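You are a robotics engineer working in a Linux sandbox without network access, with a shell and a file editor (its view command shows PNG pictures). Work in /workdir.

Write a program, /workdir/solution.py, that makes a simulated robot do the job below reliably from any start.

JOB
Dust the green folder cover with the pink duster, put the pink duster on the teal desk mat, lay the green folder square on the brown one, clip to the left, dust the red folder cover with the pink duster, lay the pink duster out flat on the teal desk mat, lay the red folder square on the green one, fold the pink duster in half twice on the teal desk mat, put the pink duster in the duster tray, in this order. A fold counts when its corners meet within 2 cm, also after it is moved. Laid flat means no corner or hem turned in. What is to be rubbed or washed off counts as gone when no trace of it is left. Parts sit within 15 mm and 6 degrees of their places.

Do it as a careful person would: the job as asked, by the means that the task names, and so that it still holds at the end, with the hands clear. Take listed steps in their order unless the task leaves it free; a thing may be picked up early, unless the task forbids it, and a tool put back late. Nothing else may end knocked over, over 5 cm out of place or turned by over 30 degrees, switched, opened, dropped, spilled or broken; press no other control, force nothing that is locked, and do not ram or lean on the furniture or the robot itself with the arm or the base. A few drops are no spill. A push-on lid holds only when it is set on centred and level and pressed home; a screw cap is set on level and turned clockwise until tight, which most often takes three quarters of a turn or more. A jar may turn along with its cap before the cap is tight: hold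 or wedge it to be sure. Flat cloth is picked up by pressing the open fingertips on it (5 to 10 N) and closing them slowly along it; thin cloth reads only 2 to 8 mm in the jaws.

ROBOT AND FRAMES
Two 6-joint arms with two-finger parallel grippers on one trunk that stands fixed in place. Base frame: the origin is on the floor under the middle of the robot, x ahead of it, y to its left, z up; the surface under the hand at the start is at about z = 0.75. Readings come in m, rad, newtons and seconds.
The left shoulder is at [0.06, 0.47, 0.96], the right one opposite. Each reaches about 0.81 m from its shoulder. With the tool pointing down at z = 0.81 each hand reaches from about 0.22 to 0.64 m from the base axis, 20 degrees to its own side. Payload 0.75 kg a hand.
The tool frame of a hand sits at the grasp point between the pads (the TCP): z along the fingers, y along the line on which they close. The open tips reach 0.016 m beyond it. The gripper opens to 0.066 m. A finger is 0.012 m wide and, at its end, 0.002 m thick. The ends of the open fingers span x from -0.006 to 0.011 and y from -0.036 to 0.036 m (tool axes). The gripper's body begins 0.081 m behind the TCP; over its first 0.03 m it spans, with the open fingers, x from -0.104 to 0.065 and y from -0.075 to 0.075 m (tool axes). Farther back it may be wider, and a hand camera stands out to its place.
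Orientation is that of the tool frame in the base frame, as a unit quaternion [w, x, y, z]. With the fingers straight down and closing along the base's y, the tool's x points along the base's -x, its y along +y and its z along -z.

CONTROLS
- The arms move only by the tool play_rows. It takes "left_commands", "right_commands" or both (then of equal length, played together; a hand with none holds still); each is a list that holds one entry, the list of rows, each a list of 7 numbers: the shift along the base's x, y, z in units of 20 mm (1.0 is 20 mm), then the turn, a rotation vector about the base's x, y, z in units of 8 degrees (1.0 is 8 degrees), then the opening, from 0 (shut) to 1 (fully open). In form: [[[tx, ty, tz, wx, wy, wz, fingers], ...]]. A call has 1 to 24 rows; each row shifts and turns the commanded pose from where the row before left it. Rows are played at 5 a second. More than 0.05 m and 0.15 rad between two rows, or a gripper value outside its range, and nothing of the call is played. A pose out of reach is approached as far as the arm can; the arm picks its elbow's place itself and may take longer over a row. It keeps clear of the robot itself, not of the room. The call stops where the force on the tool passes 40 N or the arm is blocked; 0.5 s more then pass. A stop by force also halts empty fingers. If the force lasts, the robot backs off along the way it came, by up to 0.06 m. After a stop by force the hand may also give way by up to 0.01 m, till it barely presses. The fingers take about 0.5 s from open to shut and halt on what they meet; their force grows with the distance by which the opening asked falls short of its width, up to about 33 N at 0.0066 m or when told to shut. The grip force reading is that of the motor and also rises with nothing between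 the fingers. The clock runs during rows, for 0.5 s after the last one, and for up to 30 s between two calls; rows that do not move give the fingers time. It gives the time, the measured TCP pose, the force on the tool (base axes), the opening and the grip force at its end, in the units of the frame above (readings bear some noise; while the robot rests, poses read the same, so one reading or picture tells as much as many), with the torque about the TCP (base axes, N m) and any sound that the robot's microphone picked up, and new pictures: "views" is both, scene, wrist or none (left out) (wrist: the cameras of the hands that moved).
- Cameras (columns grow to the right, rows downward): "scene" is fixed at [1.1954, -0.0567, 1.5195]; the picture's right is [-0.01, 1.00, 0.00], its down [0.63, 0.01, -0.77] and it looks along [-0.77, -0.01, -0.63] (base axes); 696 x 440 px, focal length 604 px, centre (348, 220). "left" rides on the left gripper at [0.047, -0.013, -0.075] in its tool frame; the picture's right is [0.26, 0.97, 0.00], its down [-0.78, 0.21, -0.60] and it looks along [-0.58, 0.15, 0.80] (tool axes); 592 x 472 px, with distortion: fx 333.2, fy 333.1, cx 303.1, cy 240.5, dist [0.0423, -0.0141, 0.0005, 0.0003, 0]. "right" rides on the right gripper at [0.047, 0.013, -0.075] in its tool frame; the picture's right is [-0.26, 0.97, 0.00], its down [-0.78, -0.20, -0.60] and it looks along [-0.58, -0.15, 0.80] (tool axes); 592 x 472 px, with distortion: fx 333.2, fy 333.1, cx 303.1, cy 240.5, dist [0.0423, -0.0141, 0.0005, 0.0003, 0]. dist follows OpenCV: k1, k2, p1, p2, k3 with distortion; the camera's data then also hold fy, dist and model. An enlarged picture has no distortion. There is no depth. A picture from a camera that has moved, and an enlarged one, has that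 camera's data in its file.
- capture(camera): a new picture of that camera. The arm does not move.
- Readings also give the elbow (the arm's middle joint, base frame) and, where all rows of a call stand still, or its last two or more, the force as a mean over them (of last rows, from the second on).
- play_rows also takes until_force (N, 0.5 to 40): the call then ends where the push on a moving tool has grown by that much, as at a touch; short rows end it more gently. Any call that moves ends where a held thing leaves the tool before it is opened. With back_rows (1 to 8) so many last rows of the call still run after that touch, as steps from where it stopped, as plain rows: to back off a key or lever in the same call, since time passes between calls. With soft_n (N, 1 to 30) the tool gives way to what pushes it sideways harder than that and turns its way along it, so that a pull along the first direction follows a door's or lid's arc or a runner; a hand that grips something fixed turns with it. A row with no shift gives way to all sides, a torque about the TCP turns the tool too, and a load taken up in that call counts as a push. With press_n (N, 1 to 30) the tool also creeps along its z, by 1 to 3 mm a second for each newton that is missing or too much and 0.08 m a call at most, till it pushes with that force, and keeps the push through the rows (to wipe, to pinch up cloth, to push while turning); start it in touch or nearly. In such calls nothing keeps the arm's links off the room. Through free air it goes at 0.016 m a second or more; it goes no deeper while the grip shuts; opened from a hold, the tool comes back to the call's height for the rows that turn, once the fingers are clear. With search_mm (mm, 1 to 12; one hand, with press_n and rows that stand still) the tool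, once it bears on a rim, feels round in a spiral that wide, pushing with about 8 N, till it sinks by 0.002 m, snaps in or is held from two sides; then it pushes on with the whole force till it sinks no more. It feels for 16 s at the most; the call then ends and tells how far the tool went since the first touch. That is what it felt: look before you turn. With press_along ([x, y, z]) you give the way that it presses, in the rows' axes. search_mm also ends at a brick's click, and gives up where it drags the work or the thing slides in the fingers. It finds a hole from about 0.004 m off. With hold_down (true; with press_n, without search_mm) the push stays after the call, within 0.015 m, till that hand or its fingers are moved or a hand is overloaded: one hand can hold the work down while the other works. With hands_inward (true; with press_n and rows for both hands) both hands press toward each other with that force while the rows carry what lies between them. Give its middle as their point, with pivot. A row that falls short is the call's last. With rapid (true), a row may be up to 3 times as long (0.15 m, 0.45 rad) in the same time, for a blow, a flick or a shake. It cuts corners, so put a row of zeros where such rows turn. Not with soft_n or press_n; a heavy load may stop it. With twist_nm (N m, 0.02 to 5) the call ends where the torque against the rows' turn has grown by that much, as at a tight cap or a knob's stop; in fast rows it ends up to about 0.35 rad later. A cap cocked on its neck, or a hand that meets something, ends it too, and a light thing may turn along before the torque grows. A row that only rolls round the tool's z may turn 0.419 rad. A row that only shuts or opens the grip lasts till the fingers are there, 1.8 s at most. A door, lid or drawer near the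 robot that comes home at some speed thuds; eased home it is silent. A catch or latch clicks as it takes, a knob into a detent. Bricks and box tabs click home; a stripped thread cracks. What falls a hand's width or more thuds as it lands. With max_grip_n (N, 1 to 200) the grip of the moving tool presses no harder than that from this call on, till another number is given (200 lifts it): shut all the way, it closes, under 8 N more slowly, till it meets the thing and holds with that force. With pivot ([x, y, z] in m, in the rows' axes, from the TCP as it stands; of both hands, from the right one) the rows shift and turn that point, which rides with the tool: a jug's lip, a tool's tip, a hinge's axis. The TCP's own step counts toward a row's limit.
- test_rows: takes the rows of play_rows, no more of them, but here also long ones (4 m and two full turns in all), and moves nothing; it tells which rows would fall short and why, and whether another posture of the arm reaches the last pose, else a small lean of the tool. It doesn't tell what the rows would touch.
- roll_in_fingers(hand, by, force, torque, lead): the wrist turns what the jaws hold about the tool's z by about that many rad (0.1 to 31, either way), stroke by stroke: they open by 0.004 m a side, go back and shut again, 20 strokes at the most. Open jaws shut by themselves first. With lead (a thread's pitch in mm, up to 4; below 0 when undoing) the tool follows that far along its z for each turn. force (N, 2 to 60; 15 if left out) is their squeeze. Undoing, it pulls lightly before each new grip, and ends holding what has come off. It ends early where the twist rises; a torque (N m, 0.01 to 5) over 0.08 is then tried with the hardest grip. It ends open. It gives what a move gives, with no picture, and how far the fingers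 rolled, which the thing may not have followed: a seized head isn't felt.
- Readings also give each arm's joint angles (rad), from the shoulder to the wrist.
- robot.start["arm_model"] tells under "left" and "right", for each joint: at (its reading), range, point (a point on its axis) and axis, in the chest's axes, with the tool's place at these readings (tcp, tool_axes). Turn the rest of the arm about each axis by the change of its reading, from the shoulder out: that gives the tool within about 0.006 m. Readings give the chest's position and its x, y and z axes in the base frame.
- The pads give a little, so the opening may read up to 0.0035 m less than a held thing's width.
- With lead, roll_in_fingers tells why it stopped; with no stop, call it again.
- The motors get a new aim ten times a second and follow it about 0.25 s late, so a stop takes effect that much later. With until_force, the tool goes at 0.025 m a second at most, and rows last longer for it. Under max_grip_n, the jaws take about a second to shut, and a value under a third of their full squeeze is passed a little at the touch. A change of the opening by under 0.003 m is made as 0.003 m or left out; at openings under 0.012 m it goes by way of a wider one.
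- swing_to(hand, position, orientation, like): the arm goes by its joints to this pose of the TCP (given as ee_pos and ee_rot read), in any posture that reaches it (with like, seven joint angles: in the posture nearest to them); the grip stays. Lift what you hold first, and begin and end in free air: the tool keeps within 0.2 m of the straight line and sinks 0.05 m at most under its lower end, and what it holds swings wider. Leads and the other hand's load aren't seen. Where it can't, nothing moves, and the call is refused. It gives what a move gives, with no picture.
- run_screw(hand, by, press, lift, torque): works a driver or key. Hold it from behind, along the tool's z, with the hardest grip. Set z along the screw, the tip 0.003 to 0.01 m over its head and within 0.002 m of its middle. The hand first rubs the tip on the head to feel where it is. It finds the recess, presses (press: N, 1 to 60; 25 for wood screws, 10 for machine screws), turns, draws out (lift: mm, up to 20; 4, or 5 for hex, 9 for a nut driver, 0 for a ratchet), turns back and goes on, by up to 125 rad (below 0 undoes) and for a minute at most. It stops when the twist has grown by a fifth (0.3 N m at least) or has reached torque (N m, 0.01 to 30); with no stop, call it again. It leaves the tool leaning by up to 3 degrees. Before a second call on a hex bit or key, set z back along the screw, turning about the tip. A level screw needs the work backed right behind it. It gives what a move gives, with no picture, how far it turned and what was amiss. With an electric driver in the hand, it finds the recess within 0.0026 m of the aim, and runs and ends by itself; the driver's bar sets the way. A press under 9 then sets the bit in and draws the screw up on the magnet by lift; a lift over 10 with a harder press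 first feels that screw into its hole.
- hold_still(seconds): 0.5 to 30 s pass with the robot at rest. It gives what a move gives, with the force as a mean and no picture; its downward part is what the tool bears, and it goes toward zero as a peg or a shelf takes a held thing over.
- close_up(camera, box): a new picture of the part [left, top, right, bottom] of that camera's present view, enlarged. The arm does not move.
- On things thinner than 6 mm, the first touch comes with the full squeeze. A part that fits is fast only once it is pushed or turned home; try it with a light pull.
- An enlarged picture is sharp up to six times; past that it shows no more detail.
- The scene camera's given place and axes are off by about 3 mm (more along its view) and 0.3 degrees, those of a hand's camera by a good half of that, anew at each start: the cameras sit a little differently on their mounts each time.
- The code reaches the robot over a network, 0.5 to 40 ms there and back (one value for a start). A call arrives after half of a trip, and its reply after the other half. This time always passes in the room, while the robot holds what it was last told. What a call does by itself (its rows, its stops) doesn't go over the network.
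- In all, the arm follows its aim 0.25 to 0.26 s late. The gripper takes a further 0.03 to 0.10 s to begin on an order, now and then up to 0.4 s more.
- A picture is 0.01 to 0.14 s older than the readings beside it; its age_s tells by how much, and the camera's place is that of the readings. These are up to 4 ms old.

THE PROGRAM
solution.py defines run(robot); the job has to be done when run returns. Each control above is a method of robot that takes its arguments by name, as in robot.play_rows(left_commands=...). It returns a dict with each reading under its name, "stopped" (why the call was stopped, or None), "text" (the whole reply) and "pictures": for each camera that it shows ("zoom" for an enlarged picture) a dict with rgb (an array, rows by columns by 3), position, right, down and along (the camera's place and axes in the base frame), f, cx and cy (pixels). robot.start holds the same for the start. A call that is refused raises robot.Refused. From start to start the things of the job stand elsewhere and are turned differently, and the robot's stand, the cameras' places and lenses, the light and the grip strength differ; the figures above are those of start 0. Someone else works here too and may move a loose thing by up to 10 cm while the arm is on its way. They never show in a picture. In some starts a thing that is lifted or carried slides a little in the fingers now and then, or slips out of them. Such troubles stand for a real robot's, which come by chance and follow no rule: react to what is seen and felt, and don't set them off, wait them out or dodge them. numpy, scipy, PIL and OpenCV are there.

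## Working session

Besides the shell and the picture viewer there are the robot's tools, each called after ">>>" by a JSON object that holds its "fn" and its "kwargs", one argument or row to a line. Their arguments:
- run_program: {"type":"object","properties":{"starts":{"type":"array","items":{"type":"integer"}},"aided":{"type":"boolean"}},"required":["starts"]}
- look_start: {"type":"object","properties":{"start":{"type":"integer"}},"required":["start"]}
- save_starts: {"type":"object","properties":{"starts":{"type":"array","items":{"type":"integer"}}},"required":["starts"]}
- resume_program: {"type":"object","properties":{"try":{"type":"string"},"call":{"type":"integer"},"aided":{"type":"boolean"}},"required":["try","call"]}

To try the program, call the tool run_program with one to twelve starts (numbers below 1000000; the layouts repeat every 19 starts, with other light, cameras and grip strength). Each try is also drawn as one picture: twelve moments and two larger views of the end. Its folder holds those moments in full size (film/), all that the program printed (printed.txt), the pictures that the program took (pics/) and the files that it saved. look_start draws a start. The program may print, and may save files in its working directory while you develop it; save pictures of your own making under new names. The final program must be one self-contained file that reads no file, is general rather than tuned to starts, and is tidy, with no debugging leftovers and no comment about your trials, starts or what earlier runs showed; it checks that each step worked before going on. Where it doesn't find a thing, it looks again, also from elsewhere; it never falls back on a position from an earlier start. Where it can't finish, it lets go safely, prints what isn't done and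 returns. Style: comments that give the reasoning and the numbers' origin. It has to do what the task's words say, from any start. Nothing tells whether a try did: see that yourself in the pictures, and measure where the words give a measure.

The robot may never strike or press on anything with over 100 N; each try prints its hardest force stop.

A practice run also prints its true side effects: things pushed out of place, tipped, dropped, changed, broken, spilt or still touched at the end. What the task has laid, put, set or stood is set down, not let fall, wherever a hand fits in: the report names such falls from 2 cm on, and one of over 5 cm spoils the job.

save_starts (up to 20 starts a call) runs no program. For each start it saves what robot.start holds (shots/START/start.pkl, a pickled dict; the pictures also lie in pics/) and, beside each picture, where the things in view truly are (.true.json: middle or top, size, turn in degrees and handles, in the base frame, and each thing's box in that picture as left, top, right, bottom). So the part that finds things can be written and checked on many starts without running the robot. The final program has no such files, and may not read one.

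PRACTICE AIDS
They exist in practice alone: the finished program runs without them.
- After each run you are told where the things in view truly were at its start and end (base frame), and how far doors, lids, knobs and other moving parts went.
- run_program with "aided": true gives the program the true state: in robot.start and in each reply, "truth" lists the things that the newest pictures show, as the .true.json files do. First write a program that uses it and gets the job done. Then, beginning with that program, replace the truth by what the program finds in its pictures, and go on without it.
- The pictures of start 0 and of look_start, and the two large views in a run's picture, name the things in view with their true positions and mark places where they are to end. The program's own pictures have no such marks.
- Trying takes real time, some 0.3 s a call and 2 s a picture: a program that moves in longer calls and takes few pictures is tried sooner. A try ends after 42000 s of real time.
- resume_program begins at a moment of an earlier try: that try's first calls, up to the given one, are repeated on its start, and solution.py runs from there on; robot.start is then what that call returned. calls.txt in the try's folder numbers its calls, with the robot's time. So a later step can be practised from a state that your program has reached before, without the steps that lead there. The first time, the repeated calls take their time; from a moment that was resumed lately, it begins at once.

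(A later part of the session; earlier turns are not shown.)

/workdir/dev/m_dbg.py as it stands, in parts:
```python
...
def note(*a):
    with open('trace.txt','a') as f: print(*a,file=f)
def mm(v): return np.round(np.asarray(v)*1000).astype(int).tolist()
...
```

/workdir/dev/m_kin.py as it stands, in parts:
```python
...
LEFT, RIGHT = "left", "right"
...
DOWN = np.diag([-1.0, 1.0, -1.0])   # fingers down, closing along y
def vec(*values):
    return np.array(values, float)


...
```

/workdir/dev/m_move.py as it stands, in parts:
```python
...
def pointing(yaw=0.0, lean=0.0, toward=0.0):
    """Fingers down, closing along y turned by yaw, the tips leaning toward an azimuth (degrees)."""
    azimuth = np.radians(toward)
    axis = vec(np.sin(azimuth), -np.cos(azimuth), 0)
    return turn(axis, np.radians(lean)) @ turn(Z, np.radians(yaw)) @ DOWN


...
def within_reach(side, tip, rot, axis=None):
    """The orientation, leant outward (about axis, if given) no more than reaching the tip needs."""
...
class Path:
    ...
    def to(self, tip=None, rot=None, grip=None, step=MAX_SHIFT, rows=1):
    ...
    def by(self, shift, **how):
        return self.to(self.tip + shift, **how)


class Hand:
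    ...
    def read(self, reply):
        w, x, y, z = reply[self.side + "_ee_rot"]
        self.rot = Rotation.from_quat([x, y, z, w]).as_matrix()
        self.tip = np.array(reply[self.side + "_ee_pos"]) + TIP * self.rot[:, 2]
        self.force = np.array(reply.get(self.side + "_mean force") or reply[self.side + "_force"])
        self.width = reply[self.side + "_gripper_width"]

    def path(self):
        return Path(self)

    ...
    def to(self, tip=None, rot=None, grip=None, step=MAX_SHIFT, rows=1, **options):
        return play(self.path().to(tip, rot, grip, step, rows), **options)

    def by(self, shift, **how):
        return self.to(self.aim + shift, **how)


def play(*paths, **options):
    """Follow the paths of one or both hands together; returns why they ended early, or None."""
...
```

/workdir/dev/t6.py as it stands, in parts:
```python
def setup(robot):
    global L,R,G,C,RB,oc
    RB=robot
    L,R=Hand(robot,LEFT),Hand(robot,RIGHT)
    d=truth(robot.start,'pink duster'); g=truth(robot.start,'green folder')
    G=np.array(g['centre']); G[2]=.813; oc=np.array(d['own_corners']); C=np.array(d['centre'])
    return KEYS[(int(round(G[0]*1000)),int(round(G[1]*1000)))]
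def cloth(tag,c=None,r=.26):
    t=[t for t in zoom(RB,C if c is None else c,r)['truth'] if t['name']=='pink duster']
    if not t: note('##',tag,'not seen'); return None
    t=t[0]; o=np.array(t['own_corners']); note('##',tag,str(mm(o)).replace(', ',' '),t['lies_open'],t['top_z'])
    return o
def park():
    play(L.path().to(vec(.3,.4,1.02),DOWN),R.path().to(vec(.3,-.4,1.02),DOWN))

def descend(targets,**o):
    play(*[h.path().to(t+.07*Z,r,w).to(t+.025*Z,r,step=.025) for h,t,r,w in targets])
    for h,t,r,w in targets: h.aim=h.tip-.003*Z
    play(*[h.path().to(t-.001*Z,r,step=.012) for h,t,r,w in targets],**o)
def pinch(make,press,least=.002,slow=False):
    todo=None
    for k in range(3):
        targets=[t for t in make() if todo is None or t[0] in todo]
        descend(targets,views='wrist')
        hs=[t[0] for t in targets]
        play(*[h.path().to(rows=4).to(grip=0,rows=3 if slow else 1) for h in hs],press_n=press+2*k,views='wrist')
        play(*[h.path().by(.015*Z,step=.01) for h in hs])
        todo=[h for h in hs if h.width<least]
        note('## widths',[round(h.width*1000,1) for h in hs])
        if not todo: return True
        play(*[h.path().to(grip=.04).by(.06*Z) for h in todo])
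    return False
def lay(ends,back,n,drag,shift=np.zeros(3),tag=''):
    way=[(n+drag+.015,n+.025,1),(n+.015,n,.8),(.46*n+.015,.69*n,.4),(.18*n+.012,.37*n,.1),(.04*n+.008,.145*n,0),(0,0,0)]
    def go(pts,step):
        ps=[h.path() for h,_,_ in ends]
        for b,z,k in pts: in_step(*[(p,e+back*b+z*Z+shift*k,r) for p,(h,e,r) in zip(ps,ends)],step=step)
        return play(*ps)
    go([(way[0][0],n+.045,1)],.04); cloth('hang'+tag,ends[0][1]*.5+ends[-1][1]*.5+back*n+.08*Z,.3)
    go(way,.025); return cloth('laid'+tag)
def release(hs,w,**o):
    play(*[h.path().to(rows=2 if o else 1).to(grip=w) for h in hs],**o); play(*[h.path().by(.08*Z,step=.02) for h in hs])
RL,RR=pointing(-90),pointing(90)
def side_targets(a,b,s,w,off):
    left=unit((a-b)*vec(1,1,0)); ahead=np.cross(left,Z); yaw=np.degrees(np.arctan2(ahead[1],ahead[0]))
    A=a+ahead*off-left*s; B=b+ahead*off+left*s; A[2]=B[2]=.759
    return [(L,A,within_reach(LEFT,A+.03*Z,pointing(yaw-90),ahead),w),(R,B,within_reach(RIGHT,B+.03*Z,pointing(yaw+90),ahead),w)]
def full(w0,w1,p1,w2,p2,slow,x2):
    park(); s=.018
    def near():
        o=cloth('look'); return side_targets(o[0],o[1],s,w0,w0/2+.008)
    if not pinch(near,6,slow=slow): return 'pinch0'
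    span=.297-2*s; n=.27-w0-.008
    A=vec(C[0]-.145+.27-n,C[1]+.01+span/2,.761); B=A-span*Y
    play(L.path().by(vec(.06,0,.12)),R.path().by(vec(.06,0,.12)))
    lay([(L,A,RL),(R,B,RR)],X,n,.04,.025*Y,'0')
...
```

View /workdir/tmp/a.png

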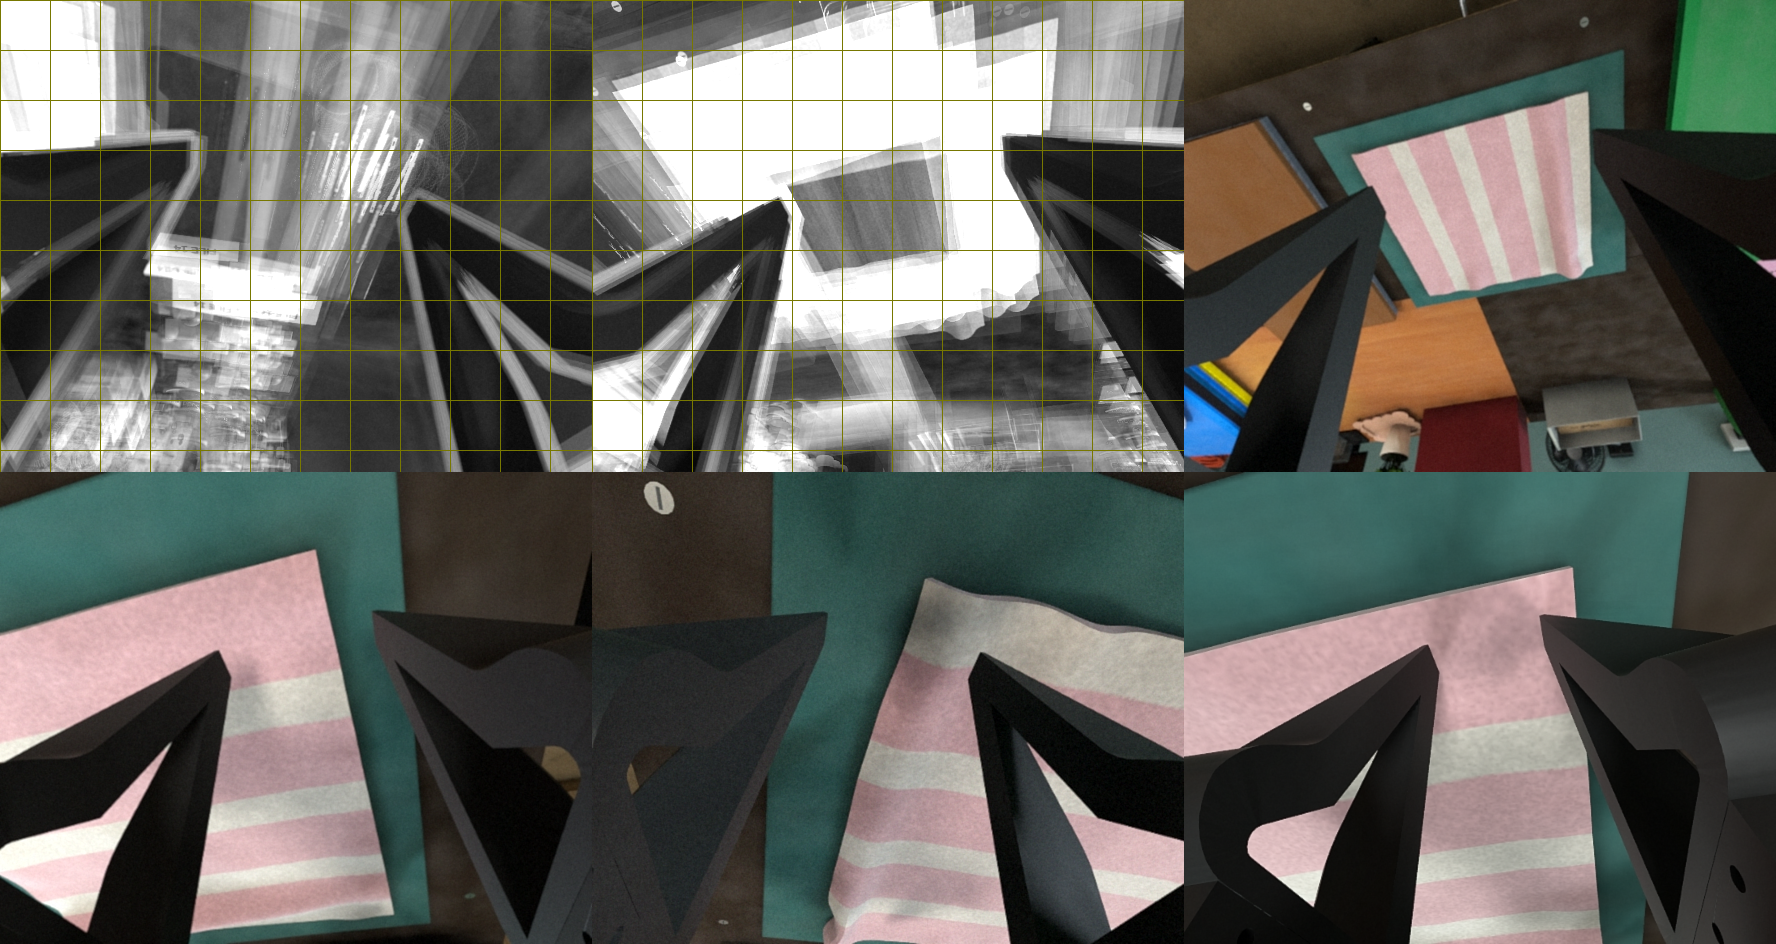

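```bash
cd /workdir
python - <<'EOF'
src=open('dev/t6.py').read()
head=src[:src.index('def full(')]
head=head.replace("""    play(*[h.path().to(t+.07*Z,r,w).to(t+.025*Z,r,step=.025) for h,t,r,w in targets])""",
"""    play(*[h.path().to(t+.15*Z,r,w).to(t+.11*Z,r,step=.025) for h,t,r,w in targets],views='wrist')
    play(*[h.path().to(t+.025*Z,r,step=.025) for h,t,r,w in targets],views='wrist')""")
head=head.replace("        play(*[h.path().by(.015*Z,step=.01) for h in hs])\n","        play(*[h.path().by(.015*Z,step=.01) for h in hs]); cloth('after')\n")
open('dev/t7.py','w').write(head+'''
def scoop(h,E,inward,lean,w,gap,slide,yaw):
    az=np.degrees(np.arctan2(inward[1],inward[0])); r=pointing(yaw,lean,az); th=np.radians(lean)
    T=E-gap*inward+w/2*(inward*np.cos(th)+Z*np.sin(th)); T[2]=.754+w/2*np.sin(th)
    descend([(h,T+.002*Z,r,w)],views='wrist')
    play(h.path().to(rows=4),press_n=2,press_along=[0,0,-1])
    d=w/4*np.sin(th)
    p=h.path()
    if slide: p.by(inward*slide,step=.008)
    play(p.by(-d*Z,grip=w/2,rows=2).by(-(d-.003)*Z,grip=0,rows=2).to(rows=3),views='wrist')
    cloth('scooped'); note('## widths',round(h.width*1000,1))
    return r
def full(kind,a,b):
    park(); s=.018
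    for h,y,r in((L,.11,RL),(R,-.11,RR)):
        for x,z,rr in((-.1,.25,DOWN),(-.1,.12,DOWN),(-.1,.25,r),(.05,.2,r)): h.to(C+vec(x,y,z+.04),rr); h.to(C+vec(x,y,z),rr,views='wrist')
        park()
    w0=w1=.066
    def near():
        o=cloth('look'); return side_targets(o[0],o[1],s,w0,w0/2+.008)
    if not pinch(near,7): return 'pinch0'
    span=.297-2*s; n=.27-w0-.008
    A=vec(C[0]-.145+.27-n-w0/2,C[1]+span/2,.761); B=A-span*Y
    play(L.path().by(vec(.06,0,.12)),R.path().by(vec(.06,0,.12)))
    lay([(L,A,RL),(R,B,RR)],X,n,.04,.025*Y,'0')
    release([L,R],.066,press_n=4); park(); cloth('flat')
    def mid():
        o=cloth('look'); return side_targets((o[0]+o[3])/2,(o[1]+o[2])/2,s,w1,0.003)
    if not pinch(mid,7): return 'pinch1'
    n=.135-w1/2
    play(L.path().by(vec(0,0,n+.05),step=.025),R.path().by(vec(0,0,n+.05),step=.025)); cloth('lift1',C+.08*Z)
    A=vec(C[0]-.09,C[1]+span/2,.768); B=A-span*Y
    lay([(L,A,RL),(R,B,RR)],X,n,.04,tag='1')
    release([L,R],.03); park(); o=cloth('fold1')
    note('## gaps1',mm(o[0]-o[3]),mm(o[1]-o[2]))
    E=o.mean(0)-.128*X
    if kind=='edge':
        r=scoop(R,E,X,a,.055,.008,b,90); n=.18
        play(R.path().by(vec(0,0,.08),step=.02)); cloth('lift2a',C+.05*Z)
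        r=pointing(90,45,0)
        play(R.path().by(vec(0,0,.14),rot=r,step=.025)); cloth('lift2',C+.08*Z)
        lay([(R,vec(C[0]-.04,C[1]+.12,.78),r)],-Y,n,.04,tag='2')
        release([R],.04)
    elif kind=='mid':
        def mid2():
            o=cloth('look'); P=o.mean(0)-(.128-a)*X; P[2]=.768
            return [(R,P,within_reach(RIGHT,P+.03*Z,DOWN,Y),.066)]
        pinch(mid2,b); n=.15
        play(R.path().by(vec(0,0,n+.06),step=.025)); cloth('lift2',C+.08*Z)
        lay([(R,vec(C[0]-.05,C[1]+.11,.775),DOWN)],-Y,n,.04,tag='2')
        release([R],.035)
    else:
        P=(o[1]+o[2])/2-.05*X; Q=(o[0]+o[3])/2-.05*X; scoop(R,P,Y,a,.045,.008,b,0)
        P=R.aim; Q=vec(Q[0],Q[1]-.07,.775)
        play(R.path().by(vec(0,-.02,.08),step=.02).by(vec(0,0,.06),rot=DOWN,step=.02)); o=cloth('lift2'); Q=(o[0]+o[3])/2-.05*X-.022*Y; Q[2]=.775
        play(R.path().to(Q+vec(0,-.05,.11),pointing(0,15,-90),step=.02).to(Q+.04*Z,pointing(0,15,-90),step=.02).to(Q,step=.012)); cloth('laid2')
        release([R],.045)
    park(); o=cloth('fold2')
    gap=lambda o:max(np.linalg.norm(a-b) for a in o for b in o)
    note('## gaps2',mm(o-o.mean(0)),mm(gap(o))); return mm(gap(o))
def run(robot):
    s=setup(robot)
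    V={0:('edge',20,0),1:('edge',35,.012),2:('edge',45,.02),7:('mid',.03,9),8:('end',40,.02),16:('mid',.045,12)}
    print(full(*V[s]))
''')
EOF
cat dev/m_kin.py dev/m_move.py dev/m_see.py dev/m_dbg.py dev/t7.py > solution.py; python -c "import solution"
```

```text
(no output)
```

>>> {"fn": "run_program", "kwargs": {
  "starts": [0,1,2,7,8,16],
  "aided": true
}}

```text
start 0: the program ran to its end; ended at 117 s after 70 calls; force stops 0; side effects: none; picture: runs/009_start0/film.png
truly, at the start (base frame, m): pink duster middle [0.499, -0.087, 0.759], its own corners [[0.365, 0.058, 0.758], [0.364, -0.234, 0.757], [0.633, -0.233, 0.757], [0.633, 0.045, 0.757]], 99% lying open; green folder cover middle [0.439, 0.236, 0.812], turned to -0.0 degrees (shut 0.0, open 182.0); teal desk mat top [0.499, -0.087, 0.754], turned -90.0 degrees; green folder middle [0.444, 0.249, 0.806], turned -92.0 degrees; red folder cover middle [0.44, 0.264, 0.798], turned to -0.0 degrees (shut 0.0, open 182.0); red folder middle [0.446, 0.277, 0.792], turned -93.0 degrees; teal desk mat middle [0.499, -0.087, 0.752], turned -90.0 degrees
truly, at the end (base frame, m): pink duster middle [0.451, -0.037, 0.767], its own corners [[0.434, -0.137, 0.758], [0.457, -0.151, 0.764], [0.478, -0.133, 0.766], [0.444, -0.085, 0.757]], 31% lying open; green folder cover middle [0.439, 0.236, 0.812], turned to -0.0 degrees (shut 0.0, open 182.0); teal desk mat top [0.499, -0.087, 0.754], turned -90.0 degrees; green folder middle [0.444, 0.249, 0.806], turned -92.0 degrees; red folder cover middle [0.44, 0.264, 0.798], turned to -0.0 degrees (shut 0.0, open 182.0); red folder middle [0.446, 0.277, 0.792], turned -93.0 degrees; brown folder cover middle [0.475, -0.439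, 0.777], turned to -0.0 degrees (shut 0.0, open 182.0); brown folder middle [0.48, -0.425, 0.771], turned -89.0 degrees; grey folder cover middle [0.475, -0.439, 0.763], turned to -0.0 degrees (shut 0.0, open 182.0); grey folder middle [0.48, -0.425, 0.757], turned -90.0 degrees
truly, parts that move: green folder cover turns from 0 (shut) to 182 (open) degrees: -0 at the start, -0 to -0 on the way, -0 at the end; red folder cover turns from 0 (shut) to 182 (open) degrees: -0 at the start, -0 to -0 on the way, -0 at the end; brown folder cover turns from 0 (shut) to 182 (open) degrees: -0 at the start, -0 to -0 on the way, -0 at the end; grey folder cover turns from 0 (shut) to 182 (open) degrees: -0 at the start, -0 to -0 on the way, -0 at the end; stationery drawer slides from 0 (shut) to 270 (open) mm: 0 at the start, 0 to 0 on the way, 0 at the end
68

start 1: the program ran to its end; ended at 109 s after 70 calls; force stops 0; side effects: none; picture: runs/009_start1/film.png
truly, at the start (base frame, m): pink duster middle [0.489, -0.089, 0.759], its own corners [[0.357, 0.059, 0.758], [0.351, -0.233, 0.757], [0.62, -0.237, 0.757], [0.625, 0.042, 0.757]], 98% lying open; green folder cover middle [0.44, 0.258, 0.812], turned to -0.0 degrees (shut 0.0, open 182.0); teal desk mat top [0.489, -0.088, 0.754], turned -91.0 degrees; green folder middle [0.444, 0.271, 0.806], turned -86.0 degrees; red folder cover middle [0.439, 0.286, 0.798], turned to -0.0 degrees (shut 0.0, open 182.0); red folder middle [0.443, 0.299, 0.792], turned -87.0 degrees; duster tray middle [0.444, 0.284, 0.767], turned -87.0 degrees; teal desk mat middle [0.489, -0.088, 0.752], turned -91.0 degrees
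truly, at the end (base frame, m): pink duster middle [0.452, -0.019, 0.769], its own corners [[0.407, -0.091, 0.757], [0.442, -0.142, 0.77], [0.477, -0.133, 0.764], [0.453, -0.033, 0.757]], 34% lying open; green folder cover middle [0.44, 0.258, 0.812], turned to -0.0 degrees (shut 0.0, open 182.0); teal desk mat top [0.489, -0.088, 0.754], turned -91.0 degrees; green folder middle [0.444, 0.271, 0.806], turned -86.0 degrees; red folder middle [0.443, 0.299, 0.792], turned -87.0 degrees; brown folder cover middle [0.475, -0.439, 0.777], turned to -0.0 degrees (shut 0.0, open 182.0); brown folder middle [0.48, -0.425, 0.771], turned -89.0 degrees; grey folder cover middle [0.475, -0.439, 0.763], turned to -0.0 degrees (shut 0.0, open 182.0); grey folder middle [0.48, -0.425, 0.757], turned -90.0 degrees; duster tray middle [0.444, 0.284, 0.767], turned -87.0 degrees
truly, parts that move: green folder cover turns from 0 (shut) to 182 (open) degrees: -0 at the start, -0 to -0 on the way, -0 at the end; red folder cover turns from 0 (shut) to 182 (open) degrees: -0 at the start, -0 to -0 on the way, -0 at the end; brown folder cover turns from 0 (shut) to 182 (open) degrees: -0 at the start, -0 to -0 on the way, -0 at the end; grey folder cover turns from 0 (shut) to 182 (open) degrees: -0 at the start, -0 to -0 on the way, -0 at the end
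110

start 2: the program ran to its end; ended at 111 s after 70 calls; force stops 0; side effects: none; picture: runs/009_start2/film.png
truly, at the start (base frame, m): pink duster middle [0.48, -0.085, 0.759], its own corners [[0.346, 0.06, 0.758], [0.345, -0.232, 0.757], [0.614, -0.231, 0.757], [0.614, 0.047, 0.757]], 98% lying open; green folder cover middle [0.458, 0.258, 0.812], turned to -0.0 degrees (shut 0.0, open 182.0); teal desk mat top [0.48, -0.085, 0.754], turned -90.0 degrees; green folder middle [0.463, 0.272, 0.806], turned -89.0 degrees; red folder cover middle [0.458, 0.286, 0.798], turned to -0.0 degrees (shut 0.0, open 182.0); red folder middle [0.463, 0.3, 0.792], turned -90.0 degrees; teal desk mat middle [0.48, -0.085, 0.752], turned -90.0 degrees; stationery drawer middle [0.414, 0.0, 0.637], slid to 0.0 (shut 0.0, open 0.27); duster tray middle [0.463, 0.284, 0.767], turned -90.0 degrees
truly, at the end (base frame, m): pink duster middle [0.442, -0.038, 0.766], its own corners [[0.423, -0.148, 0.757], [0.428, -0.149, 0.768], [0.477, -0.128, 0.765], [0.422, -0.088, 0.757]], 32% lying open; green folder cover middle [0.458, 0.258, 0.812], turned to -0.0 degrees (shut 0.0, open 182.0); teal desk mat top [0.48, -0.085, 0.754], turned -90.0 degrees; green folder middle [0.463, 0.272, 0.806], turned -89.0 degrees; red folder middle [0.463, 0.3, 0.792], turned -90.0 degrees; brown folder cover middle [0.475, -0.439, 0.777], turned to -0.0 degrees (shut 0.0, open 182.0); brown folder middle [0.48, -0.425, 0.771], turned -89.0 degrees; grey folder cover middle [0.475, -0.439, 0.763], turned to -0.0 degrees (shut 0.0, open 182.0); grey folder middle [0.48, -0.425, 0.757], turned -90.0 degrees; duster tray middle [0.463, 0.284, 0.767], turned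 -90.0 degrees
truly, parts that move: green folder cover turns from 0 (shut) to 182 (open) degrees: -0 at the start, -0 to -0 on the way, -0 at the end; red folder cover turns from 0 (shut) to 182 (open) degrees: -0 at the start, -0 to -0 on the way, -0 at the end; stationery drawer slides from 0 (shut) to 270 (open) mm: 0 at the start, 0 to 0 on the way, 0 at the end; brown folder cover turns from 0 (shut) to 182 (open) degrees: -0 at the start, -0 to -0 on the way, -0 at the end; grey folder cover turns from 0 (shut) to 182 (open) degrees: -0 at the start, -0 to -0 on the way, -0 at the end
68

start 7: the program ran to its end; ended at 107 s after 69 calls; force stops 0; side effects: none; picture: runs/009_start7/film.png
truly, at the start (base frame, m): pink duster middle [0.48, -0.085, 0.759], its own corners [[0.346, 0.06, 0.758], [0.345, -0.232, 0.757], [0.614, -0.231, 0.757], [0.614, 0.047, 0.757]], 98% lying open; green folder cover middle [0.454, 0.238, 0.812], turned to -0.0 degrees (shut 0.0, open 182.0); teal desk mat top [0.48, -0.085, 0.754], turned -90.0 degrees; green folder middle [0.458, 0.252, 0.806], turned -89.0 degrees; red folder cover middle [0.454, 0.266, 0.798], turned to -0.0 degrees (shut 0.0, open 182.0); red folder middle [0.458, 0.28, 0.792], turned -90.0 degrees; teal desk mat middle [0.48, -0.085, 0.752], turned -90.0 degrees; duster tray middle [0.458, 0.264, 0.767], turned -90.0 degrees; brown folder middle [0.48, -0.425, 0.771], turned -89.0 degrees; grey folder middle [0.48, -0.425, 0.757], turned -90.0 degrees
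truly, at the end (base frame, m): pink duster middle [0.458, -0.06, 0.769], its own corners [[0.489, -0.125, 0.757], [0.456, -0.178, 0.757], [0.464, -0.126, 0.771], [0.462, -0.091, 0.757]], 32% lying open; green folder cover middle [0.454, 0.238, 0.812], turned to -0.0 degrees (shut 0.0, open 182.0); teal desk mat top [0.48, -0.085, 0.754], turned -90.0 degrees; green folder middle [0.458, 0.252, 0.806], turned -89.0 degrees; red folder cover middle [0.454, 0.266, 0.798], turned to -0.0 degrees (shut 0.0, open 182.0); red folder middle [0.458, 0.28, 0.792], turned -90.0 degrees; brown folder cover middle [0.475, -0.439, 0.777], turned to -0.0 degrees (shut 0.0, open 182.0); brown folder middle [0.48, -0.425, 0.771], turned -89.0 degrees; grey folder cover middle [0.475, -0.439, 0.763], turned to -0.0 degrees (shut 0.0, open 182.0); grey folder middle [0.48, -0.425, 0.757], turned -90.0 degrees; duster tray middle [0.458, 0.264, 0.767], turned -90.0 degrees; teal desk mat middle [0.48, -0.085, 0.752], turned -90.0 degrees
truly, parts that move: green folder cover turns from 0 (shut) to 182 (open) degrees: -0 at the start, -0 to -0 on the way, -0 at the end; red folder cover turns from 0 (shut) to 182 (open) degrees: -0 at the start, -0 to -0 on the way, -0 at the end; brown folder cover turns from 0 (shut) to 182 (open) degrees: -0 at the start, -0 to -0 on the way, -0 at the end; grey folder cover turns from 0 (shut) to 182 (open) degrees: -0 at the start, -0 to -0 on the way, -0 at the end; stationery drawer slides from 0 (shut) to 270 (open) mm: 0 at the start, 0 to 0 on the way, 0 at the end
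87

start 8: the program ran to its end; ended at 103 s after 66 calls; force stops 0; side effects: none; picture: runs/009_start8/film.png
truly, at the start (base frame, m): pink duster middle [0.497, -0.086, 0.759], its own corners [[0.362, 0.058, 0.758], [0.363, -0.234, 0.757], [0.633, -0.23, 0.757], [0.63, 0.048, 0.757]], 98% lying open; green folder cover middle [0.435, 0.213, 0.812], turned to -0.0 degrees (shut 0.0, open 182.0); teal desk mat top [0.497, -0.086, 0.754], turned -90.0 degrees; green folder middle [0.439, 0.227, 0.806], turned -86.0 degrees; red folder cover middle [0.434, 0.241, 0.798], turned to -0.0 degrees (shut 0.0, open 182.0); red folder middle [0.438, 0.255, 0.792], turned -87.0 degrees; teal desk mat middle [0.497, -0.086, 0.752], turned -90.0 degrees; duster tray middle [0.438, 0.239, 0.767], turned -87.0 degrees; brown folder middle [0.48, -0.425, 0.771], turned -89.0 degrees; grey folder middle [0.48, -0.425, 0.757], turned -90.0 degrees
truly, at the end (base frame, m): pink duster middle [0.462, -0.077, 0.77], its own corners [[0.484, 0.041, 0.757], [0.484, -0.215, 0.784], [0.437, 0.022, 0.789], [0.479, 0.0, 0.763]], 33% lying open; green folder cover middle [0.435, 0.213, 0.812], turned to -0.0 degrees (shut 0.0, open 182.0); teal desk mat top [0.497, -0.086, 0.754], turned -90.0 degrees; green folder middle [0.439, 0.227, 0.806], turned -86.0 degrees; red folder cover middle [0.434, 0.241, 0.798], turned to -0.0 degrees (shut 0.0, open 182.0); red folder middle [0.438, 0.255, 0.792], turned -87.0 degrees; brown folder cover middle [0.475, -0.439, 0.777], turned to -0.0 degrees (shut 0.0, open 182.0); brown folder middle [0.48, -0.425, 0.771], turned -89.0 degrees; grey folder cover middle [0.475, -0.439, 0.763], turned to -0.0 degrees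 (shut 0.0, open 182.0); grey folder middle [0.48, -0.425, 0.757], turned -90.0 degrees; duster tray middle [0.438, 0.239, 0.767], turned -87.0 degrees
truly, parts that move: green folder cover turns from 0 (shut) to 182 (open) degrees: -0 at the start, -0 to -0 on the way, -0 at the end; red folder cover turns from 0 (shut) to 182 (open) degrees: -0 at the start, -0 to -0 on the way, -0 at the end; brown folder cover turns from 0 (shut) to 182 (open) degrees: -0 at the start, -0 to -0 on the way, -0 at the end; grey folder cover turns from 0 (shut) to 182 (open) degrees: -0 at the start, -0 to -0 on the way, -0 at the end
257

start 16: the program ran to its end; ended at 105 s after 69 calls; force stops 0; side effects: none; picture: runs/009_start16/film.png
truly, at the start (base frame, m): pink duster middle [0.479, -0.088, 0.759], its own corners [[0.344, 0.056, 0.758], [0.346, -0.236, 0.757], [0.615, -0.231, 0.757], [0.612, 0.047, 0.757]], 100% lying open; green folder cover middle [0.419, 0.259, 0.812], turned to -0.0 degrees (shut 0.0, open 182.0); teal desk mat top [0.479, -0.087, 0.754], turned -89.0 degrees; green folder middle [0.424, 0.273, 0.806], turned -89.0 degrees; red folder cover middle [0.419, 0.287, 0.798], turned to -0.0 degrees (shut 0.0, open 182.0); red folder middle [0.424, 0.301, 0.792], turned -90.0 degrees; duster tray middle [0.424, 0.285, 0.767], turned -90.0 degrees; teal desk mat middle [0.479, -0.087, 0.752], turned -89.0 degrees; index card middle [0.66, 0.32, 0.751], turned -87.0 degrees
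truly, at the end (base frame, m): pink duster middle [0.416, -0.07, 0.768], its own corners [[0.395, -0.125, 0.757], [0.406, -0.141, 0.756], [0.453, -0.13, 0.778], [0.47, -0.126, 0.757]], 31% lying open; green folder cover middle [0.419, 0.259, 0.812], turned to -0.0 degrees (shut 0.0, open 182.0); teal desk mat top [0.479, -0.087, 0.754], turned -89.0 degrees; green folder middle [0.424, 0.273, 0.806], turned -89.0 degrees; red folder middle [0.424, 0.301, 0.792], turned -90.0 degrees; brown folder cover middle [0.425, -0.439, 0.777], turned to -0.0 degrees (shut 0.0, open 182.0); brown folder middle [0.43, -0.425, 0.771], turned -89.0 degrees; grey folder cover middle [0.425, -0.439, 0.763], turned to -0.0 degrees (shut 0.0, open 182.0); grey folder middle [0.43, -0.425, 0.757], turned -90.0 degrees; duster tray middle [0.424, 0.285, 0.767], turned -90.0 degrees; teal desk mat middle [0.479, -0.087, 0.752], turned -89.0 degrees
truly, parts that move: green folder cover turns from 0 (shut) to 182 (open) degrees: -0 at the start, -0 to -0 on the way, -0 at the end; red folder cover turns from 0 (shut) to 182 (open) degrees: -0 at the start, -0 to -0 on the way, -0 at the end; brown folder cover turns from 0 (shut) to 182 (open) degrees: -0 at the start, -0 to -0 on the way, -0 at the end; grey folder cover turns from 0 (shut) to 182 (open) degrees: -0 at the start, -0 to -0 on the way, -0 at the end
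75
```

```bash
cd /workdir; ls; ls dev runs
```

```text
__pycache__
dev
pics
runs
shots
solution.py
start0
tmp
dev:
base0.py
dustmap.py
fitk.py
kin.py
lib.py
m_dbg.py
m_kin.py
m_move.py
m_see.py
sheet.py
t1.py
t2.py
t3.py
t4.py
t5.py
t6.py
t7.py
tv1.py

runs:
002_start0
003_start0
004_start0
005_start0
005_start2
005_start3
005_start7
006_start0
006_start15
006_start16
006_start2
006_start3
006_start7
006_start8
007_start0
007_start1
007_start10
007_start13
007_start15
007_start2
007_start3
007_start4
007_start5
007_start6
007_start7
007_start8
008_start0
008_start10
008_start13
008_start2
008_start4
008_start6
009_start0
009_start1
009_start16
009_start2
009_start7
009_start8
```

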